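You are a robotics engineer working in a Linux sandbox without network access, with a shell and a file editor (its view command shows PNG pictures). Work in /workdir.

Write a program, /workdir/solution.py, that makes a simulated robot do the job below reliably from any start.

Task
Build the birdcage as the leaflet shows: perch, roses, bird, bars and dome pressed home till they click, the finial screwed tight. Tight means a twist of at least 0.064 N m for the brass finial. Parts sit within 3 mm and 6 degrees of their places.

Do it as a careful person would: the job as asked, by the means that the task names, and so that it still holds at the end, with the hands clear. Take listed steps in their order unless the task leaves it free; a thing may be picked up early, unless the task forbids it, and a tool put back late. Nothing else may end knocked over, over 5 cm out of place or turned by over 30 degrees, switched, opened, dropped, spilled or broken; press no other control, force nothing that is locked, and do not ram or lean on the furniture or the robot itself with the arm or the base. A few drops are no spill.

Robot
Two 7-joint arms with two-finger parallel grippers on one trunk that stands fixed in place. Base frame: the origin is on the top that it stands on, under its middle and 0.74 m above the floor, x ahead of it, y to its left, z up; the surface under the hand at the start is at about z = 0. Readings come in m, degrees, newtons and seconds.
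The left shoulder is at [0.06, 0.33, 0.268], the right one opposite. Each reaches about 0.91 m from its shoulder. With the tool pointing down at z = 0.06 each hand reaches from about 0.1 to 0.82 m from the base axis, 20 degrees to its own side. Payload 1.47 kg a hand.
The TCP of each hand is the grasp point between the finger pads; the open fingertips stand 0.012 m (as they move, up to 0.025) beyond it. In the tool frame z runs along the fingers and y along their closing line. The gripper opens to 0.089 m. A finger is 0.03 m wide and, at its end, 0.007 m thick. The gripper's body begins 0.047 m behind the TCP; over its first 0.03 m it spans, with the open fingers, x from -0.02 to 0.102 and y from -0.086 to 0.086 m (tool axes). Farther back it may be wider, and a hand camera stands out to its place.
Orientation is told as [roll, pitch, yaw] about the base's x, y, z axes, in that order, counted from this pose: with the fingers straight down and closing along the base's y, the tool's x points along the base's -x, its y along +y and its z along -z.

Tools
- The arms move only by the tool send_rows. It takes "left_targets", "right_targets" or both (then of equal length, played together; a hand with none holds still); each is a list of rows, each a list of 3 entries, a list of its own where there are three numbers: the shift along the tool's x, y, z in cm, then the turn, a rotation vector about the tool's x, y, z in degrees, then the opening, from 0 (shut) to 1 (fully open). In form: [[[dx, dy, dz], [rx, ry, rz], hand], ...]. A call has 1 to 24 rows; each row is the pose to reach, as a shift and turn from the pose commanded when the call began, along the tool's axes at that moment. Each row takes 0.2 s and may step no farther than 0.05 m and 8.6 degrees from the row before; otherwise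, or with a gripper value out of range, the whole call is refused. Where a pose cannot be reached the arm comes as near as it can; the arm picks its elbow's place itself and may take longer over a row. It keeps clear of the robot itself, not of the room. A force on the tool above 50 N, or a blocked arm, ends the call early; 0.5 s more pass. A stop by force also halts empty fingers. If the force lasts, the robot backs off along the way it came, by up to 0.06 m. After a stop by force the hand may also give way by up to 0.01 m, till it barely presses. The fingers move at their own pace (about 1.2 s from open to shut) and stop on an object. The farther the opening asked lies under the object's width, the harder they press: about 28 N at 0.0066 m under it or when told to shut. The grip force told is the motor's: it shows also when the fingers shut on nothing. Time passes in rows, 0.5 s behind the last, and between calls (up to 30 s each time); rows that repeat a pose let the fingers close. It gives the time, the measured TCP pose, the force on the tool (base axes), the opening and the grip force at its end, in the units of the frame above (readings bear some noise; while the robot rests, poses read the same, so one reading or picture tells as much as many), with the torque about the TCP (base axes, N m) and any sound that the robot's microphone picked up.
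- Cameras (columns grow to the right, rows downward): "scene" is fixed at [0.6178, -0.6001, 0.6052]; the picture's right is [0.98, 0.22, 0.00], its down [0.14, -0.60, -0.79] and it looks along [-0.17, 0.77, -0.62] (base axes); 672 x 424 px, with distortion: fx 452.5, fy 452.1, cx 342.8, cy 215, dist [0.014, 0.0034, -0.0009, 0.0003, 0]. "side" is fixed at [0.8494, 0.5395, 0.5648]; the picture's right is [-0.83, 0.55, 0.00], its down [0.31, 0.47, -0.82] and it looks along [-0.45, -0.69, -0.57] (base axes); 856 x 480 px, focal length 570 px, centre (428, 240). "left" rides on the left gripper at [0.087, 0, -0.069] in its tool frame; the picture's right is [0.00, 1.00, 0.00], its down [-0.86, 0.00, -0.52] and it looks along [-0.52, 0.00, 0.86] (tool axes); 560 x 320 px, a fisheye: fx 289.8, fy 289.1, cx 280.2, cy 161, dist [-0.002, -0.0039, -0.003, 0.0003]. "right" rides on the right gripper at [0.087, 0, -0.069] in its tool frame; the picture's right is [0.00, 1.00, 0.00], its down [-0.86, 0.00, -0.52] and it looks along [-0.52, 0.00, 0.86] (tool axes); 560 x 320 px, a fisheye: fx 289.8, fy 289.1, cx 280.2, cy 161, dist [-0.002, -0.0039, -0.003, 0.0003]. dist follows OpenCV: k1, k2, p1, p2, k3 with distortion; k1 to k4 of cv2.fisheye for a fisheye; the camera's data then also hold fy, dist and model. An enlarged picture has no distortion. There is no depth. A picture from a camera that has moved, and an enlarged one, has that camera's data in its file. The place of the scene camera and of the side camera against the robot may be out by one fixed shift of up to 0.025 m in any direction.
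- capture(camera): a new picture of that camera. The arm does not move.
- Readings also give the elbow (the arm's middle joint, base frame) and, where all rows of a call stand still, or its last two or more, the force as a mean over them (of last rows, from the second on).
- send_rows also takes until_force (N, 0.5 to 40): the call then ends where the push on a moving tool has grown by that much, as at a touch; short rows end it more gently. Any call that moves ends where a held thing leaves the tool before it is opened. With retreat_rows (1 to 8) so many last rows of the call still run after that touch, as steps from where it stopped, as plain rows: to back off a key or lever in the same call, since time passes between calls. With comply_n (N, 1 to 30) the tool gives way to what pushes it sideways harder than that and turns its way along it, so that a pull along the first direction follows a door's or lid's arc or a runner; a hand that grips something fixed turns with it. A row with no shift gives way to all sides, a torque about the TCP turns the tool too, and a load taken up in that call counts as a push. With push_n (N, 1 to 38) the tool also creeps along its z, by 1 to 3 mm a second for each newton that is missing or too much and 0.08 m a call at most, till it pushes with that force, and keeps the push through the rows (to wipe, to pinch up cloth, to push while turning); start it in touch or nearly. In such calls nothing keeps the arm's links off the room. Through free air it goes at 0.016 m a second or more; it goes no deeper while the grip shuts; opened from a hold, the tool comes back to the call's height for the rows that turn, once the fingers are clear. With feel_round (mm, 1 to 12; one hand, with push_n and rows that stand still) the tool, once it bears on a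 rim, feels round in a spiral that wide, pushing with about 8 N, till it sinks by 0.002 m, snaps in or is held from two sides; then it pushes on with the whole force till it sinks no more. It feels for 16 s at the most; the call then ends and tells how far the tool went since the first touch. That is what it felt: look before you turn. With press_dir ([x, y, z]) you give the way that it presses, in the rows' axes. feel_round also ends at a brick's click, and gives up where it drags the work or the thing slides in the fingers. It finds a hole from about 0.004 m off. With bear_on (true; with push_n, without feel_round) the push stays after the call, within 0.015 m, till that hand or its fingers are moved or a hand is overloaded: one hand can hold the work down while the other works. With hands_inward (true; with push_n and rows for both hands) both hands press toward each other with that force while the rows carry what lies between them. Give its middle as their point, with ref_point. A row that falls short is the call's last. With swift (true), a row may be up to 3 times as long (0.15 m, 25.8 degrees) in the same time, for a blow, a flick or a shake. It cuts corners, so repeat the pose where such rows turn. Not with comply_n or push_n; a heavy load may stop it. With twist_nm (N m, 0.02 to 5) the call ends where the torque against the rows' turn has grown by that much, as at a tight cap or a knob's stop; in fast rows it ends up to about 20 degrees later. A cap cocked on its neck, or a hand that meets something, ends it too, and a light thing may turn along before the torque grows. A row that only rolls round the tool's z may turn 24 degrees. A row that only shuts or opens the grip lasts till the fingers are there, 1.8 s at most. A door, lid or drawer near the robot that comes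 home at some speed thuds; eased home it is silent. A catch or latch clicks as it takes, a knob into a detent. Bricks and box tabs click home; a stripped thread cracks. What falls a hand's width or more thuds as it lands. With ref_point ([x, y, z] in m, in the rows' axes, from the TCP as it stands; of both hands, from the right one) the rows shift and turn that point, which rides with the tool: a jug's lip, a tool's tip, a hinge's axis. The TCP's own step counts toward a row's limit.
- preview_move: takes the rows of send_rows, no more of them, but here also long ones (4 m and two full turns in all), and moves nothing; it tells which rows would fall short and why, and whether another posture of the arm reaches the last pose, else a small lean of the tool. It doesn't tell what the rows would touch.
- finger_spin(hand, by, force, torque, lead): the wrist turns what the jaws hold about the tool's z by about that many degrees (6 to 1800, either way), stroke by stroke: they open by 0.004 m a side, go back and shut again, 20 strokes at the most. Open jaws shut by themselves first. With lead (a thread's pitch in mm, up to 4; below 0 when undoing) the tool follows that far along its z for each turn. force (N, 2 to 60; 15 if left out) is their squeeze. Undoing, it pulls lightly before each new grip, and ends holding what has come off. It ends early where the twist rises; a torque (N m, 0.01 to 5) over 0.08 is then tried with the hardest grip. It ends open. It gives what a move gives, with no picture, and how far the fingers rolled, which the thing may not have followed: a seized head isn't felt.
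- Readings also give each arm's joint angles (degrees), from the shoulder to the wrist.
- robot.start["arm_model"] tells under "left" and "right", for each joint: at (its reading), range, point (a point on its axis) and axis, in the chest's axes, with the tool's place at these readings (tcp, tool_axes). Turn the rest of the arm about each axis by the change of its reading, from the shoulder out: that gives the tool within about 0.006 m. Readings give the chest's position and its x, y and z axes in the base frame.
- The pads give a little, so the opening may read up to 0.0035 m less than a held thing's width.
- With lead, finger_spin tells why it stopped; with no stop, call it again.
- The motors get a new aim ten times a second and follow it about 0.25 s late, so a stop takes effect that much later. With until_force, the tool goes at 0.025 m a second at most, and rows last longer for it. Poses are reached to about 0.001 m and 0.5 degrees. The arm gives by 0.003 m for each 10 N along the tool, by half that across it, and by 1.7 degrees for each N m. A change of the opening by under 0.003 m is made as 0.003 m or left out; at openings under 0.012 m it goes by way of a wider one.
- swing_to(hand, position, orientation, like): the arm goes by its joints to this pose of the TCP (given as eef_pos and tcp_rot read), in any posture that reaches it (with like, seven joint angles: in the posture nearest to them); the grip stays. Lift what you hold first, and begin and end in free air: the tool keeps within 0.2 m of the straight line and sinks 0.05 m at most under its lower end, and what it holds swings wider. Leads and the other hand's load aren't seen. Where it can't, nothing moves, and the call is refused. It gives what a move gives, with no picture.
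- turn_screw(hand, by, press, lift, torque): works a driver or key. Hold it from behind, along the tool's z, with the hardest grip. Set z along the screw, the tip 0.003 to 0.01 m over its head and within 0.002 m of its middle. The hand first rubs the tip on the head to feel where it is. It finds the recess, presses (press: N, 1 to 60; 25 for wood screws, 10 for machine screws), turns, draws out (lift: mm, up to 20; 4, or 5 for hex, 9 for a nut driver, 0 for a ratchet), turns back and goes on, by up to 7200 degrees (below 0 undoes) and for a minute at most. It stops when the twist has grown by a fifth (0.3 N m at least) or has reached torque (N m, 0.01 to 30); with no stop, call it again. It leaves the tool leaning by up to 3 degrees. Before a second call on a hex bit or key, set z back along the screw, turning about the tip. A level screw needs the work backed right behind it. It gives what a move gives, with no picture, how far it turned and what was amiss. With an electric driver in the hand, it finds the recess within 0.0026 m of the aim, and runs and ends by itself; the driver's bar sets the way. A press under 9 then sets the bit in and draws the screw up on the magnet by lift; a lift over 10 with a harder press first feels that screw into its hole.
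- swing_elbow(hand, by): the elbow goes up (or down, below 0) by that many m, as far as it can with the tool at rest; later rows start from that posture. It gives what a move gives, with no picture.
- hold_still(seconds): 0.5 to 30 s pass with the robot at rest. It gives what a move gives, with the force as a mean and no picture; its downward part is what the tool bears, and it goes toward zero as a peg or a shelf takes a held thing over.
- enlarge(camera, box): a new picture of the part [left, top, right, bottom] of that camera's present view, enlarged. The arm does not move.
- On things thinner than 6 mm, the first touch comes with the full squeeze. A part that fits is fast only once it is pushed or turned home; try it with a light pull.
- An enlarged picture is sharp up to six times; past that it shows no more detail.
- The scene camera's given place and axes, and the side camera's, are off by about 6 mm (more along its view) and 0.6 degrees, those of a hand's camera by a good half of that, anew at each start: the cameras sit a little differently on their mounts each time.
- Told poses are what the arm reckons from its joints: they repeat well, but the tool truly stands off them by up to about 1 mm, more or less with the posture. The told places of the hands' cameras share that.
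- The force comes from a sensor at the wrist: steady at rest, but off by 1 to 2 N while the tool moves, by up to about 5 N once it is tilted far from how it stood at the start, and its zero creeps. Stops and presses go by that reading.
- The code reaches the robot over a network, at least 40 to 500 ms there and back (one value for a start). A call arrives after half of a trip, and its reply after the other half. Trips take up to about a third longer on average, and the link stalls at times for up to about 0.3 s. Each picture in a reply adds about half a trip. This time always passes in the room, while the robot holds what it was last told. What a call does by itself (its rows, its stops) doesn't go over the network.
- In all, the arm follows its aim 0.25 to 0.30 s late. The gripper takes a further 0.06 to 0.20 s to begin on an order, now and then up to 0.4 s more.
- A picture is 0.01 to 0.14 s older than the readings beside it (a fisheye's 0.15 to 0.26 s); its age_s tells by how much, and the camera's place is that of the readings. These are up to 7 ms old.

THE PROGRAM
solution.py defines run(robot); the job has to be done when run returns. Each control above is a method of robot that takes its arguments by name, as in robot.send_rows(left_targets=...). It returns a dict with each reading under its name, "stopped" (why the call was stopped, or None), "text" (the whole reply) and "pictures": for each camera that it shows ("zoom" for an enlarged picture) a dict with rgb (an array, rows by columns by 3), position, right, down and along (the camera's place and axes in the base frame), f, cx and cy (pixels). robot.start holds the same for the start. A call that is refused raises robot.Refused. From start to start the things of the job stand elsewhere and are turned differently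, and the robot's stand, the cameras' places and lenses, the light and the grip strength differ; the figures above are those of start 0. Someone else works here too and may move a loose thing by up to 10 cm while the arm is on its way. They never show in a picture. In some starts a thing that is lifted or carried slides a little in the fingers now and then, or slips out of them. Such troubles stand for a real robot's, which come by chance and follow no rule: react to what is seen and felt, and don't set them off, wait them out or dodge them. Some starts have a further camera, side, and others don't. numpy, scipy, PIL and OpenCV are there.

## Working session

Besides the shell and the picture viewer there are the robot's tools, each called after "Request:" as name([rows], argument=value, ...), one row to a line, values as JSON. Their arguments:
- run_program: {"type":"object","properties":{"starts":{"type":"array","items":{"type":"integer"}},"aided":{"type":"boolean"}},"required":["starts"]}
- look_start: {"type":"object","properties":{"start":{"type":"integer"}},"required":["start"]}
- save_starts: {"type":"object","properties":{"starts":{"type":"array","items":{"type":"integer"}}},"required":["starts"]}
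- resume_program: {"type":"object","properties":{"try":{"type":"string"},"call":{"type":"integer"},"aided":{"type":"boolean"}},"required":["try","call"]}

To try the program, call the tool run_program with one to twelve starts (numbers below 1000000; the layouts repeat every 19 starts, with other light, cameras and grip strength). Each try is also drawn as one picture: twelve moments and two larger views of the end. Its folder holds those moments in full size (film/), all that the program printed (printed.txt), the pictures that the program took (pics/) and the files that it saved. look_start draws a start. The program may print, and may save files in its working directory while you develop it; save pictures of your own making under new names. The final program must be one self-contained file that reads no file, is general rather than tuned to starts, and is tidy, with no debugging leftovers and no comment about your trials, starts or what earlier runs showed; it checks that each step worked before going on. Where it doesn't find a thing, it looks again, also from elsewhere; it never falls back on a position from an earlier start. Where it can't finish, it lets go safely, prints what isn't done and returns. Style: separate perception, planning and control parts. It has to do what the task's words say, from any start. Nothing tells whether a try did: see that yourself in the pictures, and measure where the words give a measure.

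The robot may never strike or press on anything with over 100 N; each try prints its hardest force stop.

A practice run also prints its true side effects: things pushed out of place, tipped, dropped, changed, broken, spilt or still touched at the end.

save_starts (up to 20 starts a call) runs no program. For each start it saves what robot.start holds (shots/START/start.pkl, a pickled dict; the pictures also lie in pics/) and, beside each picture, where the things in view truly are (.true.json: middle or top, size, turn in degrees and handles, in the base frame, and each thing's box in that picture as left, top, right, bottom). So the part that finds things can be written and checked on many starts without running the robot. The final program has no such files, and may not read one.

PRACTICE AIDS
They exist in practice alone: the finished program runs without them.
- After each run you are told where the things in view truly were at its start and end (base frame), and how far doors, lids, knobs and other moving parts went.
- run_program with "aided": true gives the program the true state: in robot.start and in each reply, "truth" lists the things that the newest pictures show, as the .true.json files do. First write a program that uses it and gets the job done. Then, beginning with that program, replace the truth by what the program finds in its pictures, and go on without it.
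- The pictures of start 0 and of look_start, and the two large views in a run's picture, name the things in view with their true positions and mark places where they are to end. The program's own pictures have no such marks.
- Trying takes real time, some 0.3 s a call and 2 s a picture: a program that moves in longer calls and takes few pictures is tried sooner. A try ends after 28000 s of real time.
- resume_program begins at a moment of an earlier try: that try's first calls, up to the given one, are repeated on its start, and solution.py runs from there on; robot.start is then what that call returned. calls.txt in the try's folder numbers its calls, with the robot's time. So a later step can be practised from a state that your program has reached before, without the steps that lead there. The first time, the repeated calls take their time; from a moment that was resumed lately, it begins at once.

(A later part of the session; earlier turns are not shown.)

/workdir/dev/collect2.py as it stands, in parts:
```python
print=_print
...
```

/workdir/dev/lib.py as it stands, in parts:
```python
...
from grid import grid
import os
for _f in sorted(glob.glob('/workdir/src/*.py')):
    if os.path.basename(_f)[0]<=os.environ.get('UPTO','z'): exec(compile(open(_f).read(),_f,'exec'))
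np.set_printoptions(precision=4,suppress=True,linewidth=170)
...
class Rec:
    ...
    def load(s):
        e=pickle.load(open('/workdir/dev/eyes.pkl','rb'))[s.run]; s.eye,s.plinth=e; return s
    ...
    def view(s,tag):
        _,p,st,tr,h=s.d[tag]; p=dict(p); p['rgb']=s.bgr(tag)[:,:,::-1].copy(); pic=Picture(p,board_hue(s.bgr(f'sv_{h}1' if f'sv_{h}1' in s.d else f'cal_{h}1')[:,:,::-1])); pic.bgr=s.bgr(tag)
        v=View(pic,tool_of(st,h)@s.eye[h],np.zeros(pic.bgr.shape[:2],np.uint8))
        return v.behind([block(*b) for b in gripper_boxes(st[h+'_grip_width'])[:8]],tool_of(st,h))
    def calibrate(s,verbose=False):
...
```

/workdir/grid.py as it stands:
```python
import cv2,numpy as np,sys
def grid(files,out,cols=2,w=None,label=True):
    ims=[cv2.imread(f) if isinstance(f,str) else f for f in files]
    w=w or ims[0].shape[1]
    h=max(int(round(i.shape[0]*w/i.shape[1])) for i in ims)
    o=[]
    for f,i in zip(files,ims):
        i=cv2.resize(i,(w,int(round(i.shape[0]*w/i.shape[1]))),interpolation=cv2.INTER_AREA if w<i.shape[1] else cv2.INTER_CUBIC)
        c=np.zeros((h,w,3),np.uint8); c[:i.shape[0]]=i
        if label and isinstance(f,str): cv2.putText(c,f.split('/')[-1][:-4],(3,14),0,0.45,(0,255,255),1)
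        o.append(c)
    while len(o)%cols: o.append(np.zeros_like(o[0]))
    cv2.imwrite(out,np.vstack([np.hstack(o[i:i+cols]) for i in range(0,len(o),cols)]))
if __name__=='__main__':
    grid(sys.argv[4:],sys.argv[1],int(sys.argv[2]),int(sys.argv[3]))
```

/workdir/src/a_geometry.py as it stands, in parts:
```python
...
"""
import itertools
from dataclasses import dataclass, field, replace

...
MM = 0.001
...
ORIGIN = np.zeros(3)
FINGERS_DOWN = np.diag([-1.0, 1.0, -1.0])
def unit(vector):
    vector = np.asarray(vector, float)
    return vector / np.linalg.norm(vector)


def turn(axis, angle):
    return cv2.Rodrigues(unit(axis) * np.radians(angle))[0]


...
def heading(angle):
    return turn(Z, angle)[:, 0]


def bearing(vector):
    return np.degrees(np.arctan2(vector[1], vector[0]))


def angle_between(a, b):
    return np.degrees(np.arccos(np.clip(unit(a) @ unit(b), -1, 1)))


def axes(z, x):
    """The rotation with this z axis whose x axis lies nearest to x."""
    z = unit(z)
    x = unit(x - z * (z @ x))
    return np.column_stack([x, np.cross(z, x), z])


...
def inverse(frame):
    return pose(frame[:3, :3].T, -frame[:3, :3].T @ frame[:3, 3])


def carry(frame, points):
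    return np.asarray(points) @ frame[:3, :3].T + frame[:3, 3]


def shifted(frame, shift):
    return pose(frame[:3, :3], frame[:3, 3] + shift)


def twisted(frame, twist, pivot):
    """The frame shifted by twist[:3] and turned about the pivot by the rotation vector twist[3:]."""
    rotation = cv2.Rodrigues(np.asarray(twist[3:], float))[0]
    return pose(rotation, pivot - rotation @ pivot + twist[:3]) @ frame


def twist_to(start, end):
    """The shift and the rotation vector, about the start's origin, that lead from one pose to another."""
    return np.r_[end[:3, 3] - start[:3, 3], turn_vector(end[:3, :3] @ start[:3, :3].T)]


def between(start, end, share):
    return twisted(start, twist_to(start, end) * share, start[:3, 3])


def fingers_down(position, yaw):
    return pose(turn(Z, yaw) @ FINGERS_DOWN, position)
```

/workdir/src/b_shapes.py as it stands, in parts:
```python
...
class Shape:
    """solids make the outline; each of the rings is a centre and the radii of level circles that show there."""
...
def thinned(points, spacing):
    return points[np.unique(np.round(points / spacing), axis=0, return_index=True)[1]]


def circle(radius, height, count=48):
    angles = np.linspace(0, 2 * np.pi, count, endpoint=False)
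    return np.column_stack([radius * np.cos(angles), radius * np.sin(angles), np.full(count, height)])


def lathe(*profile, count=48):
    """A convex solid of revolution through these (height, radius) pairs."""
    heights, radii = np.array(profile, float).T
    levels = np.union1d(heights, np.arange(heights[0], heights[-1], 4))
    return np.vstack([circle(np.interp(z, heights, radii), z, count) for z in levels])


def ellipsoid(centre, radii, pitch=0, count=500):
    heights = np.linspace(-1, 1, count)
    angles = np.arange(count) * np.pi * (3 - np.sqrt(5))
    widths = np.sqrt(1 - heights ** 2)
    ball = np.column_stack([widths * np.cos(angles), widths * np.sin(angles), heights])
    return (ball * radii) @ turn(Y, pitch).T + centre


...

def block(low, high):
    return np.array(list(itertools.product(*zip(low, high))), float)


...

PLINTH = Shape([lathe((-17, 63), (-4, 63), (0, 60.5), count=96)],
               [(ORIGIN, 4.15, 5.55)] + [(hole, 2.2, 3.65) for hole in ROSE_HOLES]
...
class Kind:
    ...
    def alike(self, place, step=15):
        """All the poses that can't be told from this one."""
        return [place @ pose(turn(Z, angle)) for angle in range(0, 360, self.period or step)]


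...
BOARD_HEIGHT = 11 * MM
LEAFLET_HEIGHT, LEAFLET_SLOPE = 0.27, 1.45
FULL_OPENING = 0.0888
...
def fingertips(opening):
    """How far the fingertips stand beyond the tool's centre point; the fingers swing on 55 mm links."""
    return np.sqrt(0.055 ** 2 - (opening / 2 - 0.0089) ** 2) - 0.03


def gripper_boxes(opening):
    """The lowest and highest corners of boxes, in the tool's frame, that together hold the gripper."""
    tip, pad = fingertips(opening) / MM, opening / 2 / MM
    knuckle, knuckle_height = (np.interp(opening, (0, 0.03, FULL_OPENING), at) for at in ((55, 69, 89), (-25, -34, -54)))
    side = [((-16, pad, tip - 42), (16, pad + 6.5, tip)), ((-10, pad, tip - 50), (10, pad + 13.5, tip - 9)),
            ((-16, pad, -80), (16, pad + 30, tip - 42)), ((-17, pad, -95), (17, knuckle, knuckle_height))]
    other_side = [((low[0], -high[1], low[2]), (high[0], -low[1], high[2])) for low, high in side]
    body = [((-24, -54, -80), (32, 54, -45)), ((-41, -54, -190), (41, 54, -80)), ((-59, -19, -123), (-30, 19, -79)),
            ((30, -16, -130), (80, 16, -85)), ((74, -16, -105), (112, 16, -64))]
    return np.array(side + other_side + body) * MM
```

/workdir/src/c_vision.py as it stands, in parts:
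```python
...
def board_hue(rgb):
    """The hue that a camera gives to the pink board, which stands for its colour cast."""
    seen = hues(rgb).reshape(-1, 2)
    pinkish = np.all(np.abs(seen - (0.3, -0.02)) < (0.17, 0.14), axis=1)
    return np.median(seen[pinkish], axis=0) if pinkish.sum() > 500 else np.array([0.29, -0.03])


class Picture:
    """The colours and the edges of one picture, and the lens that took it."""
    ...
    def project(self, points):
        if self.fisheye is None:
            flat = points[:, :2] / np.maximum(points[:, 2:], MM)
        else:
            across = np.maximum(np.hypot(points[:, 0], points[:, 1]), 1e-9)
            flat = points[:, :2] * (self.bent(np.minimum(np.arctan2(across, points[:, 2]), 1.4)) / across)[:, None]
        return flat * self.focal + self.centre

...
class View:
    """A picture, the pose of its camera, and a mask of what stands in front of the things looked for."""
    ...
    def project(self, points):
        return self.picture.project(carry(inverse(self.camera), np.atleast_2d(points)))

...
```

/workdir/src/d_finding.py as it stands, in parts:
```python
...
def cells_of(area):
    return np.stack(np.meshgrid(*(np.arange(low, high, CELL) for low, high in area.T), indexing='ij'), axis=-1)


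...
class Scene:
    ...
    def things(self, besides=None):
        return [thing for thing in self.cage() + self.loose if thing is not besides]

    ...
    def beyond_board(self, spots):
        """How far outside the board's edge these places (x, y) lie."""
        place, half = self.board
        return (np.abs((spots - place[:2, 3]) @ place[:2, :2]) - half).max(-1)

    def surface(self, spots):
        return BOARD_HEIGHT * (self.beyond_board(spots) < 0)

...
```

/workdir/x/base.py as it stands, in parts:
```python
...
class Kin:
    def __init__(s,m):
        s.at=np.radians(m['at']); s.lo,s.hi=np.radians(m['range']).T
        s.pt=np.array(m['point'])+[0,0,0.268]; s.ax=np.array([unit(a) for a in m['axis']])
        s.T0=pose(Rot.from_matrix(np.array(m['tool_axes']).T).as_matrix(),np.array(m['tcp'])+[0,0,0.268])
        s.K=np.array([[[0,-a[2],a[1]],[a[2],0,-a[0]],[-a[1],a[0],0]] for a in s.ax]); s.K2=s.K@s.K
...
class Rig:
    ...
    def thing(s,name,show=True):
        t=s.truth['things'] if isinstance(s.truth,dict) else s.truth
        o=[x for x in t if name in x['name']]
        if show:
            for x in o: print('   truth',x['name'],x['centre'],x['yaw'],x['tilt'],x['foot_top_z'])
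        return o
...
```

```bash
cd /workdir; python3 - <<'E'
p='/workdir/src/b_shapes.py'; s=open(p).read()
s=s.replace('''def block(low, high):
    return np.array(list(itertools.product(*zip(low, high))), float)
''','''def block(low, high, spacing):
    """Points on the faces of a box."""
    ticks = [np.linspace(a, b, int(abs(b - a) / spacing) + 2) for a, b in zip(low, high)]
    points = np.stack(np.meshgrid(*ticks), axis=-1).reshape(-1, 3)
    return points[np.any((points == low) | (points == high), axis=1)]
''')
s=s.replace("PLINTH = Shape([lathe((-17, 63), (-4, 63), (0, 60.5), count=96)],","PLINTH = Shape([np.vstack([lathe((-17, 63), (-4, 63), (0, 60.5), count=96)] + [circle(r, 0) for r in range(5, 60, 5)])],")
s=s.replace('''        return [place @ pose(turn(Z, angle)) for angle in range(0, 360, self.period or step)]
''','''        if not self.period:
            place = pose(axes(place[:3, 2], Z + X / 20), place[:3, 3])
        return [place @ pose(turn(Z, angle)) for angle in range(0, 360, self.period or step)]
''')
s=s.replace('''def gripper_boxes(opening):''','''@functools.lru_cache(maxsize=None)
def gripper_boxes(opening):''')
s+='''

@functools.lru_cache(maxsize=None)
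def gripper_solids(opening):
    return [block(low, high, 6 * MM) for low, high in gripper_boxes(opening)]
'''
open(p,'w').write(s)
p='/workdir/src/a_geometry.py'; s=open(p).read()
s=s.replace('import itertools\nfrom dataclasses import dataclass, field, replace','import functools\nimport itertools\nfrom dataclasses import dataclass, replace')
s+='''

def backed(tool, distance):
    return shifted(tool, -distance * tool[:3, 2])
'''
open(p,'w').write(s)
p='/workdir/dev/lib.py'; s=open(p).read()
s=s.replace("[block(*b) for b in gripper_boxes(st[h+'_grip_width'])[:8]]","gripper_solids(st[h+'_grip_width'])[:8]").replace("import os\n","import os\ndef note(*a,**k): pass\n")
open(p,'w').write(s)
E
cat > src/e_planning.py <<'E'


# ======================================================================================================
# Planning, part 1: the arms, the room they have, and the ways to hold each part
# ======================================================================================================

NO_WAY = float('inf')
STAND_OFF = 45 * MM       # a hand comes in straight along its fingers from this far
EASY_POSTURES = np.radians([(50, 0, -25, 100, 0, 75, 0), (80, 0, -55, 100, 0, 75, 0), (20, 0, 5, 100, 0, 75, 0)])
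LINK_RADIUS = 0.05


class Arm:
    """The kinematics of one arm; side is 1 for the left one and -1 for the right one."""

    def __init__(self, model, chest, side):
        self.side = side
        self.zero = np.radians(model['at'])
        self.low, self.high = np.radians(model['range']).T + np.radians([[6], [-6]])
        self.points, self.axes = carry(chest, model['point']), np.array(model['axis']) @ chest[:3, :3].T
        self.tool = chest @ pose(axes(model['tool_axes'][2], np.array(model['tool_axes'][0])), model['tcp'])
        self.shoulder = self.points[1]

    def forward(self, joints):
        """The tool's pose, and a point on each joint's axis and that axis."""
        rotation, shift, points, directions = np.eye(3), ORIGIN, np.zeros((7, 3)), np.zeros((7, 3))
        for index, turned in enumerate(joints - self.zero):
            points[index], directions[index] = rotation @ self.points[index] + shift, rotation @ self.axes[index]
            rotation = rotation @ cv2.Rodrigues(self.axes[index] * turned)[0]
            shift = points[index] - rotation @ self.points[index]
        return pose(rotation, shift) @ self.tool, points, directions

    def solve(self, tool, joints, wrap=False):
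        """Joint angles near the given ones that reach this pose, or None; with wrap the wrist may roll right round."""
        for _ in range(40):
            reached, points, directions = self.forward(joints)
            error = twist_to(reached, tool) * (1, 1, 1, 0.3, 0.3, 0.3)
            size = np.linalg.norm(error)
            if size < 0.3 * MM:
                return joints if self.low[6] <= joints[6] <= self.high[6] else None
            slopes = np.vstack([np.cross(directions, reached[:3, 3] - points).T, 0.3 * directions.T])
            joints = joints + slopes.T @ np.linalg.solve(slopes @ slopes.T + 1e-4 * np.eye(6), error * min(1, 0.15 / size))
            roll = (joints[6] + np.pi) % (2 * np.pi) - np.pi if wrap else joints[6]
            joints = np.r_[np.clip(joints, self.low, self.high)[:6], roll]
        return None

    def rolled_towards(self, tool, joints):
        """These joint angles, with the last one set to bring the tool's x axis nearest to that of the pose."""
        wanted = self.forward(joints)[0][:3, :3].T @ tool[:3, 0]
        sense = np.sign(self.axes[6] @ self.tool[:3, 2])
        return np.r_[joints[:6], joints[6] + sense * np.radians(bearing(wanted))]

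    def balls(self, joints):
        """The centres of balls that together make up the arm's links."""
        tool, points, directions = self.forward(joints)
        shoulder, wrist = points[1] - self.side * 0.085 * directions[1], points[5] + self.side * 0.045 * directions[5]
        corners = [shoulder, points[3], wrist, points[5], backed(tool, 0.2)[:3, 3]]
        return np.vstack([np.linspace(a, b, count) for a, b, count in zip(corners, corners[1:], (6, 6, 2, 3))])

    def strain(self, joints):
        room = np.minimum(joints - self.low, self.high - joints)
        return 0.3 * np.sum((joints - EASY_POSTURES[0]) ** 2 * (1, 1, 1, 1, 1, 1, 0.1)) + np.sum(np.maximum(0.3 - room, 0)) * 5


def box_gap(boxes, points):
    """The least distance between any of the boxes and any of the points."""
    if not len(points):
        return 1.0
    outside = np.maximum(np.maximum(boxes[:, None, 0] - points, points - boxes[:, None, 1]), 0)
    return np.sqrt(np.einsum('ijk,ijk->ij', outside, outside).min())


def crowding(gap, wanted=12 * MM):
    """The cost of passing this near to something."""
    return max(wanted / gap - 1, 0) if gap > wanted / 16 else NO_WAY


class Room:
    """What a hand has to keep clear of: the surfaces, the leaflet, the things and further points."""

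    def __init__(self, scene, besides=(), further=()):
        self.scene = scene
        (foot, low, high), (board, half) = scene.leaflet, scene.board
        leaflet = block((0, low, 0), (0, high, LEAFLET_HEIGHT), 6 * MM)
        leaflet[:, 0] = foot - leaflet[:, 2] / LEAFLET_SLOPE
        rim = carry(board, block((*-half, BOARD_HEIGHT), (*half, BOARD_HEIGHT), 6 * MM))
        self.rim = rim[scene.beyond_board(rim[:, :2]) > -MM]
        clouds = [thing.cloud for thing in scene.things() if not any(thing is other for other in besides)]
        self.cloud = thinned(np.vstack([leaflet, *clouds, *further]), 2.5 * MM)
        self.tree = cKDTree(self.cloud)

    def height(self, points):
        """How far the lowest of these points is above the table or the board."""
        return np.min(points[:, 2] - np.maximum(self.scene.surface(points[:, :2]), self.scene.unknown_below))

    def floor_gap(self, tool, opening):
        return self.height(carry(tool, np.vstack(gripper_solids(opening))))

    def gripper_gap(self, tool, opening):
        local = carry(inverse(tool), self.cloud)
        boxes = gripper_boxes(opening)
        near = np.all((local > boxes.min((0, 1)) - 0.03) & (local < boxes.max((0, 1)) + 0.03), axis=1)
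        return min(box_gap(boxes, local[near]), 0.03)

    def gap(self, points, most=0.1):
        return min(self.tree.query(points, distance_upper_bound=most)[0].min(), most)

    def links_gap(self, arm, joints):
        balls = arm.balls(joints)
        return min(self.gap(balls), self.height(balls)) - LINK_RADIUS

    def sight_cost(self, point, camera):
        """The cost of the things that stand in the way of looking at a point."""
        way = np.linspace(point, camera, 40)
        return 3 * max(0.0, 1 - self.gap(way[way[:, 2] > point[2] + 0.018]) / 0.012)


@dataclass(frozen=True, eq=False)
class Grasp:
    tool: np.ndarray      # the tool's pose in the frame of the part
    width: float
    cost: float
    fits: bool            # whether the part can be fitted when it is held so


def pinches(point, approach, closing, width, overlaps, offsets=(0,), cost=0.0, fits=False):
    """Grasps with the fingertips so many mm past a point and the fingers' middle so many mm beside it.

    The first overlap and the first offset are the best ones. The camera may be on either side.
    """
    approach = unit(approach)
    across = unit(np.cross(closing, approach))
    for (i, overlap), (j, offset), side in itertools.product(enumerate(overlaps), enumerate(offsets), (1, -1)):
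        centre = (np.array(point) + overlap * approach + offset * across) * MM - fingertips(width * MM) * approach
        yield Grasp(pose(axes(approach, side * across), centre), width * MM, cost + 0.5 * i + 0.4 * j, fits)


def leaning(point, width, overlaps, offsets, leans, cost=0.0):
    """Grasps across a part's z axis from its +x side, leaning by these angles towards its top."""
    return [grasp for lean in leans
            for grasp in pinches(point, turn(Y, -lean) @ -X, Y, width, overlaps, offsets, cost + abs(lean) / 40)]


def rolled(grasps, angles):
    return [replace(grasp, tool=pose(turn(Z, angle)) @ grasp.tool) for grasp in grasps for angle in angles]


TAIL = turn(Y, -32)
GRASPS = {
    perch: [*pinches((0, 0, 37), -Z, Y, 14, (14,), (0, 6), fits=True),
            *leaning((0, 0, 1.4), 18, (6, 3.5), (-6, 0, -11), (0, 20, -20)),
            *leaning((0, 0, -5), 8, (6, 4), (-12,), (0,), cost=2)],
    rose: [*pinches((0, 0, 6), -Z, Y, 31.7, (4,), (0, 4, 7, 10), fits=True),
           *pinches((0, 0, -6), Z, Y, 3.8, (4,), cost=1), *leaning((0, 0, -6), 3.8, (4,), (-12.5,), (0,), cost=2)],
    bird: [*pinches((3, 0, 14.5), -Z, Y, 22, (5.5,), (0, -6, 6), fits=True),
           *rolled(leaning((0, 0, -5), 3.8, (7, 4), (-12.3,), (0,)), range(0, 360, 15)),
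           *(grasp for side in (1, -1) for lean in (0, 20, -20) for grasp in pinches(
               (20, 0, 20) + 6 * TAIL[:, 0], TAIL @ turn(Z, lean) @ (side * Y), side * TAIL[:, 2], 4, (5,), (-12.5,), 3))],
    bar: [*pinches((0, 0, 96), -Z, Y, 12, (10,), fits=True),
          *leaning((0, 0, 48), 6, (3.5,), (0, -12, 12, -22), (0,))],
    ring: [*pinches((50.6, 0, 4.5), -Z, X, 19.8, (3.5,), fits=True)],
    dome: [*pinches((0, 0, 56), -Z, Y, 22, (5,), (0, 6), fits=True)],
    finial: [*pinches((0, 0, 7.5), -Z, Y, 24, (4.5,), (0, 3), fits=True),
             *leaning((0, 0, 7.5), 24, (4,), (0, 8, -8), range(-75, 76, 15))],
}

# How the fingertips press on a part that is in its seat: their pose in its frame and their opening.
PRESSES = {
    perch: [*pinches((0, 0, 41), -Z, Y, 0, (0,))],
    rose: [*pinches((0, 0, 13), -Z, Y, 4, (0,))],
    bird: [*pinches((2.5, 0, 23.2), -Z, X, 0, (0,))],
    bar: [*pinches((0, 0, 100), -Z, Y, 5.9, (0,))],
    ring: [*pinches((52, 0, 9), -Z, X, 0, (0,))],
    dome: [*pinches((0, 0, 62), -Z, Y, 8, (0,))],
}


# ======================================================================================================
# Planning, part 2: choosing hands, grasps, places and routes
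# ======================================================================================================

@dataclass
class Pick:
    hand: 'Hand'
    grasp: Grasp
    tool: np.ndarray
    opening: float        # of the fingers while they come in


def cheapest(options, further_cost):
    """Of (cost, option) pairs, the least total cost with the further one, and its option (or None)."""
    best = NO_WAY, None
    for cost, option in sorted(options, key=lambda pair: pair[0]):
        if cost >= best[0] - 0.3:
            break
        cost += further_cost(option)
        if cost < best[0]:
            best = cost, option
    return best


def tilt_cost(tool):
    return (angle_between(tool[:3, 2], -Z) / 30) ** 2


def camera_aimed(hand, point, distance, along, fingers):
    """The tool pose at which a hand's camera looks along a direction at a point, with the fingers to one side."""
    down = axes(along, fingers)[:, 0]
    return pose(axes(along, np.cross(down, along)), point - distance * unit(along)) @ inverse(hand.eye)


class Planner:
    def __init__(self, scene, hands):
        self.scene, self.hands = scene, hands

    def other(self, hand):
        return self.hands[self.hands[0] is hand]

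    def room_for(self, hand, besides=()):
        """The room that a hand has, with the other one where it now is."""
        other = self.other(hand)
        links = other.arm.balls(other.joints)[6:, None] + ellipsoid(ORIGIN, LINK_RADIUS, count=60)
        further = [links.reshape(-1, 3), carry(other.pose, np.vstack(gripper_solids(other.opening)))]
        if other.load:
            further.append(carry(other.pose, other.load.cloud))
        return Room(self.scene, besides, further)

    def posture(self, hand, tool, room):
        """The cost of reaching a pose and the joint angles for it."""
        best = NO_WAY, None
        for easy in EASY_POSTURES:
            joints = hand.arm.solve(tool, hand.arm.rolled_towards(tool, easy), wrap=True)
            if joints is not None:
                cramp = crowding(room.links_gap(hand.arm, joints), 15 * MM)
                best = min(best, (hand.arm.strain(joints) + cramp, joints), key=lambda pair: pair[0])
                if cramp == 0:
                    break
        return best

    def stance(self, hand, tool, openings, room, watched=None):
        """The cost of coming in to a pose and working there with these openings, with a point in sight."""
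        if min(room.floor_gap(tool, opening) for opening in openings) < 1.2 * MM:
            return NO_WAY
        cost = crowding(room.gripper_gap(tool, max(openings)))
        for distance in (0.02, STAND_OFF) if cost < NO_WAY else ():
            cost = max(cost, crowding(room.gripper_gap(backed(tool, distance), max(openings))))
        if cost == NO_WAY:
            return NO_WAY
        strain, joints = self.posture(hand, backed(tool, STAND_OFF), room)
        if joints is None or hand.arm.solve(tool, joints) is None:
            return NO_WAY
        if watched is not None:
            cost += room.sight_cost(watched, (backed(tool, STAND_OFF) @ hand.eye)[:3, 3])
        return cost + strain

    def viewpoint(self, hand, thing, unlike=None):
        """A pose from which a hand's camera sees a thing well, from another side than from the pose unlike."""
        room, point = Room(self.scene, [thing]), thing.middle
        options = [(2 * rise + (0 if unlike is None else 3 * max(0, heading(yaw) @ -unlike[:3, 0] - 0.2)),
                    fingers_down((*point[:2], thing.cloud[:, 2].max() + rise), yaw))
                   for rise in (0.11, 0.16, 0.23) for yaw in range(0, 360, 30)]
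        return cheapest(options, lambda tool: crowding(min(room.gripper_gap(tool, hand.opening), 0.03), 0.03)
                        + room.sight_cost(point, (tool @ hand.eye)[:3, 3]) + self.posture(hand, tool, room)[0])[1]

    def seating(self, hand, kind, grip, goal, opening):
        """The cost of fitting a part that has the pose grip in a hand, and the best of the goal's like poses."""
        room = Room(self.scene, [self.scene.plinth])
        options = [(tilt_cost(place @ inverse(grip)), place) for place in kind.alike(goal)]
        return cheapest(options, lambda place: self.stance(hand, place @ inverse(grip), [opening], room, goal[:3, 3]))

    def pressing(self, hand, kind, goal):
        """The pose and the opening with which a hand presses on a part in its seat."""
        room = Room(self.scene, self.scene.things() if kind is ring else [self.scene.plinth])
        options = [(0, (place @ press.tool, press.width)) for place in kind.alike(goal) for press in PRESSES[kind]]
        return cheapest(options, lambda option: self.stance(hand, option[0], [option[1] + 4 * MM], room))[1]

    def picking(self, thing, hands, sequel):
        """The best way to pick a thing up; sequel(hand, grasp) gives the cost of going on from there."""
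        room, sequel = Room(self.scene, [thing]), functools.lru_cache(maxsize=None)(sequel)
        options = []
        for place, grasp in itertools.product(thing.kind.alike(thing.place), GRASPS[thing.kind]):
            tool = place @ grasp.tool
            if tool[2, 2] < -0.3:
                cost = grasp.cost + tilt_cost(tool) + 8 * tool[2, 1] ** 2
                options += [(cost + extra + max(0, -8 * hand.arm.side * tool[1, 3]),
                             Pick(hand, grasp, tool, round(grasp.width + 2 * slack * MM, 4)))
                            for hand in hands for slack, extra in ((6, 0), (4, 0.5), (2.5, 1.5))]

        def cost_of(pick):
            cost = self.stance(pick.hand, pick.tool, [pick.grasp.width, pick.opening], room, thing.middle)
            return cost + (sequel(pick.hand, pick.grasp) if cost < NO_WAY else 0)

        return cheapest(options, cost_of)[1]

    def handover(self, giver, kind, grip, opening):
        """The cost of handing a part over, and the giver's pose for it and the other hand's Pick."""
        taker, room, options = self.other(giver), Room(self.scene), []
        giver_cloud = np.vstack(gripper_solids(opening))
        for place, grasp in itertools.product(kind.alike(grip, 45), GRASPS[kind]):
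            local, spread_to = place @ grasp.tool, round(grasp.width + 12 * MM, 4)
            cramp = crowding(box_gap(gripper_boxes(spread_to), carry(inverse(local), giver_cloud)), 6 * MM)
            if not grasp.fits or cramp == NO_WAY:
                continue
            meeting = pose(axes(Z - local[:3, 2], Z + local[:3, 2] + X / 100), place[:3, 3])
            for height, yaw, lean in itertools.product((0.1, 0.17, 0.28), (0, 30, -30), (0, -25)):
                tool = pose(turn(Z, yaw) @ turn(Y, lean) @ axes(-giver.arm.side * Y, -Z), (0.46, 0, height)) @ inverse(meeting)
                options.append((grasp.cost + cramp + 5 * height + (abs(yaw) + abs(lean)) / 60,
                                (tool, Pick(taker, grasp, tool @ local, spread_to))))

        def cost_of(option):
            tool, pick = option
            cost = self.stance(giver, tool, [opening + 12 * MM], room)
            cost += crowding(room.gap(carry(tool @ grip, kind.shape.cloud)), 0.03) if cost < NO_WAY else 0
            return cost + (self.stance(taker, pick.tool, [pick.opening], room) if cost < NO_WAY else 0)

        return cheapest(options, cost_of)

    def free_spots(self, room, count=3):
        """The places on the board that lie farthest from everything."""
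        spots = cells_of(TABLE)[::5, ::5].reshape(-1, 2)
        spots = spots[(self.scene.beyond_board(spots) < -0.04) & (np.abs(spots[:, 1]) < 0.3)]
        free = room.tree.query(np.insert(spots, 2, 0.03, axis=1))[0] + 0.1 * spots[:, 0]
        for _ in range(count):
            spot = spots[np.argmax(free)]
            free[np.linalg.norm(spots - spot, axis=1) < 0.08] = 0
            yield np.r_[spot, BOARD_HEIGHT]

    def setting_down(self, hand, kind, grip, opening, besides=()):
        """The cost of setting a part down in a free spot, as nearly upright as may be, and its pose there."""
        room, options = Room(self.scene, besides), []
        for spot, (up, lift) in itertools.product(self.free_spots(room), kind.rests):
            rest = resting(kind, up, 0)
            for place in kind.alike(rest) if lift == 0 else ():
                for yaw in range(0, 360, 30) if (place @ inverse(grip))[2, 2] < -0.3 and abs(up[2]) < 1 else (0,):
                    there = pose(turn(Z, yaw), spot) @ place
                    options.append((angle_between(up, Z) / 5 + tilt_cost(there @ inverse(grip)), there))
        return cheapest(options, lambda place: self.stance(hand, place @ inverse(grip), [opening, opening + 8 * MM], room))

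    def gauging(self, hand):
        """Three poses in which a hand shows the foot of its load to the other one's camera, and that hand's pose."""
        room, watcher, side = Room(self.scene), self.other(hand), hand.arm.side
        foot = carry(hand.load.place, -hand.load.kind.peg / 2 * Z)
        options = []
        for x, y, height, yaw in itertools.product((0.47, 0.52, 0.42), (0, 0.08, -0.08), (0.09, 0.15, 0.24, 0.3), (0, 20, -20)):
            point, lean = np.array([x, y, height]), turn(Z, yaw) @ turn(X, -25 * side)
            shown = [pose(lean @ turn(Z, side * roll) @ FINGERS_DOWN, point) @ pose(position=-foot[2] * Z) for roll in (40, 140, 240)]
            options.append((4 * height + 3 * abs(y) + abs(yaw) / 60,
                            (point, shown, camera_aimed(watcher, point, 0.2, lean @ (side * Y), Z))))

        def cost_of(option):
            point, shown, watching = option
            along = (watching @ watcher.eye)[:3, 2]
            behind = np.linspace(point - 0.2 * along, point + along * (point[2] - BOARD_HEIGHT) / -along[2], 50)
            cost = min(crowding(room.gap(behind), 0.025), 2) + crowding(room.gap(point[None]), 0.04)
            for who, tool in [(watcher, watching)] + [(hand, tool) for tool in shown]:
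                if cost < NO_WAY:
                    cost += crowding(room.gripper_gap(tool, who.opening), 0.025) + self.posture(who, tool, room)[0] / 2
            return cost

        return cheapest(options, cost_of)[1]

    def passable(self, hand, start, end, room):
        """Whether the arm, the gripper and the load keep clear of everything on the way between two postures."""
        for joints in np.linspace(start, end, int(np.abs((end - start) * (3, 3, 3, 3, 2, 2, 1)).max() / 0.1) + 2):
            tool = hand.arm.forward(joints)[0]
            gaps = [room.gripper_gap(tool, hand.opening), room.floor_gap(tool, hand.opening)]
            if hand.load:
                cloud = carry(tool, hand.load.cloud)
                gaps += [room.gap(cloud, 0.03), room.height(cloud)]
            if min(gaps) < 15 * MM or room.links_gap(hand.arm, joints) < MM:
                return False
        return True

    def routes(self, hand, tool, room):
        """Ways to a pose, shortest first: a straight rise, a swing to a posture, and a straight drop."""
        lifts = (0, 0.04, 0.09, 0.15, 0.22)
        starts = {rise: hand.arm.solve(shifted(hand.pose, rise * Z), hand.joints) for rise in lifts}
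        ends = {drop: self.posture(hand, shifted(tool, drop * Z), room)[1] for drop in lifts}
        for rise, drop in sorted(itertools.product(lifts, lifts), key=sum):
            start, end = starts[rise], ends[drop]
            if start is not None and end is not None and self.passable(hand, start, end, room):
                yield rise, end, drop
E
cat > src/f_control.py <<'E'


# ======================================================================================================
# Control: moving, feeling and looking with one hand
# ======================================================================================================

NOMINAL_EYE = pose(axes((-0.517, 0, 0.856), Y), (0.087, 0, -0.068))


class Mishap(Exception):
    """A step didn't work out."""


class Link:
    """The robot, its latest readings and what it has heard."""

    def __init__(self, robot):
        self.robot, self.readings, self.clicks = robot, robot.start, 0

    def call(self, name, **arguments):
        try:
            reply = getattr(self.robot, name)(**arguments)
        except self.robot.Refused as refusal:
            raise Mishap(f'{name} was refused: {refusal}') from refusal
        if 'left_eef_pos' in reply:
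            self.readings = reply
        self.clicks += any(line.startswith('heard') and ('snap' in line or 'click' in line)
                           for line in reply['text'].splitlines())
        return reply


class Hand:
    def __init__(self, link, name):
        self.link, self.name = link, name
        start = link.robot.start
        chest = pose(np.array(start['chest axes']).T, start['chest position'])
        self.arm = Arm(start['arm_model'][name], chest, 1 if name == 'left' else -1)
        self.aim = self.pose          # the pose last commanded, which the rows count from
        self.asked = self.opening     # the opening last commanded
        self.eye = NOMINAL_EYE        # the camera's pose in the tool's frame
        self.lens = self.cast = None
        self.load = None              # the thing in the fingers, with its place told in the tool's frame
        self.idle_force = np.zeros(3)

    def reading(self, name):
        return self.link.readings[f'{self.name}_{name}']

    @property
    def pose(self):
        turned = Rotation.from_euler('xyz', self.reading('tcp_rot'), degrees=True).as_matrix()
        return pose(turned @ FINGERS_DOWN, self.reading('eef_pos'))

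    @property
    def joints(self):
        return np.radians(self.reading('joint angles'))

    @property
    def opening(self):
        return round(max(self.reading('grip_width'), 0), 3)

    @property
    def push(self):
        """The force on the tool beyond that in free air."""
        return self.reading('ft_force') - self.idle_force

    def holds(self):
        return self.reading('grip_width') > self.asked + 1.2 * MM

    def check_load(self):
        if self.load and not self.holds():
            lost, self.load = self.load, None
            raise Mishap(f'the {lost.kind.name} slipped out of the fingers')

    def send(self, poses, **options):
        rows = []
        for target in poses:
            twist = twist_to(np.eye(4), inverse(self.aim) @ target)
            rows.append([(100 * twist[:3]).tolist(), np.degrees(twist[3:]).tolist(), float(self.asked / FULL_OPENING)])
        return self.link.call('send_rows', **{f'{self.name}_targets': rows}, **options)

    def move(self, target, step=0.025, guard=None, rest=0):
        """Goes straight to a pose. With a guard force it stops at a touch, and tells whether it did."""
        twist = twist_to(self.aim, target)
        count = int(max(np.linalg.norm(twist[:3]) / step, np.degrees(np.linalg.norm(twist[3:])) / 6)) + 1
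        poses = [between(self.aim, target, (index + 1) / count) for index in range(count)] + [target] * rest
        for first in range(0, len(poses), 24):
            rows = poses[first:first + 24]
            stopped = self.send(rows, **({'until_force': guard} if guard else {}))['stopped']
            if stopped:
                way = rows[-1][:3, 3] - self.aim[:3, 3]
                share = (self.pose[:3, 3] - self.aim[:3, 3]) @ way / (way @ way + 1e-12)
                self.aim = between(self.aim, rows[-1], share) if guard else self.pose
                self.check_load()
                if not guard:
                    raise Mishap(f'the {self.name} hand was stopped: {stopped}')
                return True
            self.aim = rows[-1]
        self.check_load()
        return False

    def shift(self, shift, **options):
        return self.move(shifted(self.aim, shift), **options)

    def swing(self, tool, joints):
        angles = Rotation.from_matrix(tool[:3, :3] @ FINGERS_DOWN).as_euler('xyz', degrees=True)
        stopped = self.link.call('swing_to', hand=self.name, position=tool[:3, 3].tolist(), orientation=angles.tolist(),
                                 like=np.degrees(joints).tolist())['stopped']
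        self.aim = self.pose if stopped else tool
        self.check_load()
        if stopped:
            raise Mishap(f'the {self.name} arm was stopped: {stopped}')

    def settle(self, target, point=ORIGIN, tolerance=0.25 * MM):
        """Goes to a pose and nudges the tool till this point of it stands in its place; the joints stick a little."""
        self.move(target, rest=1)
        for _ in range(7):
            error = carry(target, point) - carry(self.pose, point)
            if np.linalg.norm(error * (1, 1, 0.4)) < tolerance:
                break
            self.shift(0.8 * error, rest=1)
        note('settle', _, (carry(target, point) - carry(self.pose, point)) / MM)
        self.idle_force = np.array(self.reading('ft_force'))

    def grip(self, opening):
        self.asked = float(np.clip(opening, 0, FULL_OPENING))
        self.send([self.aim])

    def let_go(self, slack=5 * MM):
        self.load = None
        self.grip(self.opening + 2 * slack)

    def press(self, most_force, lowest):
        """Pushes straight down, step by step, till a click, a force or a height. Tells whether it clicked."""
        line, clicks = self.pose, self.link.clicks
        inward = unit((self.arm.shoulder - line[:3, 3]) * (1, 1, 0))
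        for _ in range(45):
            if self.link.clicks > clicks or self.push[2] > most_force or self.pose[2, 3] < lowest:
                break
            # Under load the arm yields away from its shoulder; each step makes up for that.
            step = 0.6 * twist_to(self.pose, line)
            step[:3] += 0.15 * MM * self.push + 0.5 * MM * inward * (self.push[2] > 2)
            step[2] = -MM
            self.move(twisted(self.aim, step, self.aim[:3, 3]), rest=1)
            note('press', self.push, twist_to(line, self.pose) * np.r_[[1000] * 3, [57.3] * 3])
        self.move(self.pose, step=2 * MM)
        return self.link.clicks > clicks

    def view(self, reply):
        data = next(iter(reply['pictures'].values()))
        if self.cast is None:
            self.cast = board_hue(data['rgb'])
        picture = Picture(data, self.cast)
        view = View(picture, self.pose @ self.eye, np.zeros(picture.size[::-1], np.uint8))
        return view.behind(gripper_solids(self.opening)[:8], self.pose, 0.5 * MM)

    def look(self):
        """The whole picture of this hand's camera, taken once the arms are at rest."""
        self.link.call('hold_still', seconds=0.5)
        view = self.view(self.link.call('capture', camera=self.name))
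        self.lens = view.picture
        return view

    def enlarge(self, centre, half):
        half = np.clip(half, self.lens.size[0] / 12, self.lens.size[1] / 2 - 1)
        centre = np.clip(centre, half, self.lens.size - half)
        return self.view(self.link.call('enlarge', camera=self.name, box=np.r_[centre - half, centre + half].tolist()))

    def look_at(self, point, size):
        """An enlarged picture of what lies round a point, taken once the arms are at rest."""
        self.link.call('hold_still', seconds=0.5)
        local = carry(inverse(self.pose @ self.eye), point)
        return self.enlarge(self.lens.project(local[None])[0], self.lens.focal[0] * size / 2 / np.linalg.norm(local))
E
python3 - <<'E'
import pickle
d=pickle.load(open('/workdir/shots/0/start.pkl','rb')); print(d.keys()); 
for h in('left','right'): print(d['arm_model'][h])
E
```

```text
dict_keys(['stopped', 'text', 'time_s', 'left_eef_pos', 'left_tcp_rot', 'left_ft_force', 'left_ft_torque', 'left_grip_width', 'left_gripper_force', 'left_joint angles', 'left_elbow', 'right_eef_pos', 'right_tcp_rot', 'right_ft_force', 'right_ft_torque', 'right_grip_width', 'right_gripper_force', 'right_joint angles', 'right_elbow', 'chest position', 'chest axes', 'pictures', 'arm_model'])
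{'at': [61.28, -29.53, -23.42, 120.96, -11.32, 86.59, -138.68], 'range': [[-175.0, 175.0], [-116.0, 118.0], [-175.0, 175.0], [-3.0, 181.0], [-175.0, 175.0], [-95.0, 178.0], [-175.0, 175.0]], 'point': [[0.06, 0.33, 0.0], [0.06, 0.33, 0.0], [-0.0094, 0.4567, 0.255], [0.029, 0.4299, 0.2787], [0.2993, 0.2126, 0.3341], [0.2993, 0.2126, 0.3341], [0.3563, 0.1625, 0.2371]], 'axis': [[0.0, 0.0, -1.0], [0.877, 0.4805, 0.0], [0.2369, -0.4323, -0.8701], [0.6386, 0.7442, -0.1959], [-0.7497, 0.659, 0.0597], [0.6602, 0.7511, 0.0001], [0.0001, -0.0002, 1.0]], 'slides': [False, False, False, False, False, False, False], 'tcp': [0.3563, 0.1625, 0.0873], 'tool_axes': [[-1.0, 0.0, 0.0001], [0.0, 1.0, 0.0002], [-0.0001, 0.0002, -1.0]]}
{'at': [61.5, -25.97, -23.61, 123.48, -10.22, 80.75, -138.28], 'range': [[-175.0, 175.0], [-116.0, 118.0], [-175.0, 175.0], [-3.0, 181.0], [-175.0, 175.0], [-95.0, 178.0], [-175.0, 175.0]], 'point': [[0.06, -0.33, 0.0], [0.06, -0.33, 0.0], [-0.0012, -0.4427, 0.2635], [0.0379, -0.4148, 0.2845], [0.3086, -0.192, 0.3046], [0.3086, -0.192, 0.3046], [0.3653, -0.1414, 0.2075]], 'axis': [[0.0, 0.0, 1.0], [-0.8788, 0.4772, 0.0], [-0.209, -0.3848, 0.899], [-0.6334, 0.7537, 0.1754], [0.7367, 0.6567, -0.1612], [-0.6653, 0.7465, 0.0002], [-0.0005, -0.0002, -1.0]], 'slides': [False, False, False, False, False, False, False], 'tcp': [0.3652, -0.1414, 0.0577], 'tool_axes': [[-1.0, 0.0002, 0.0005], [0.0002, 1.0, -0.0002], [-0.0005, -0.0002, -1.0]]}
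```

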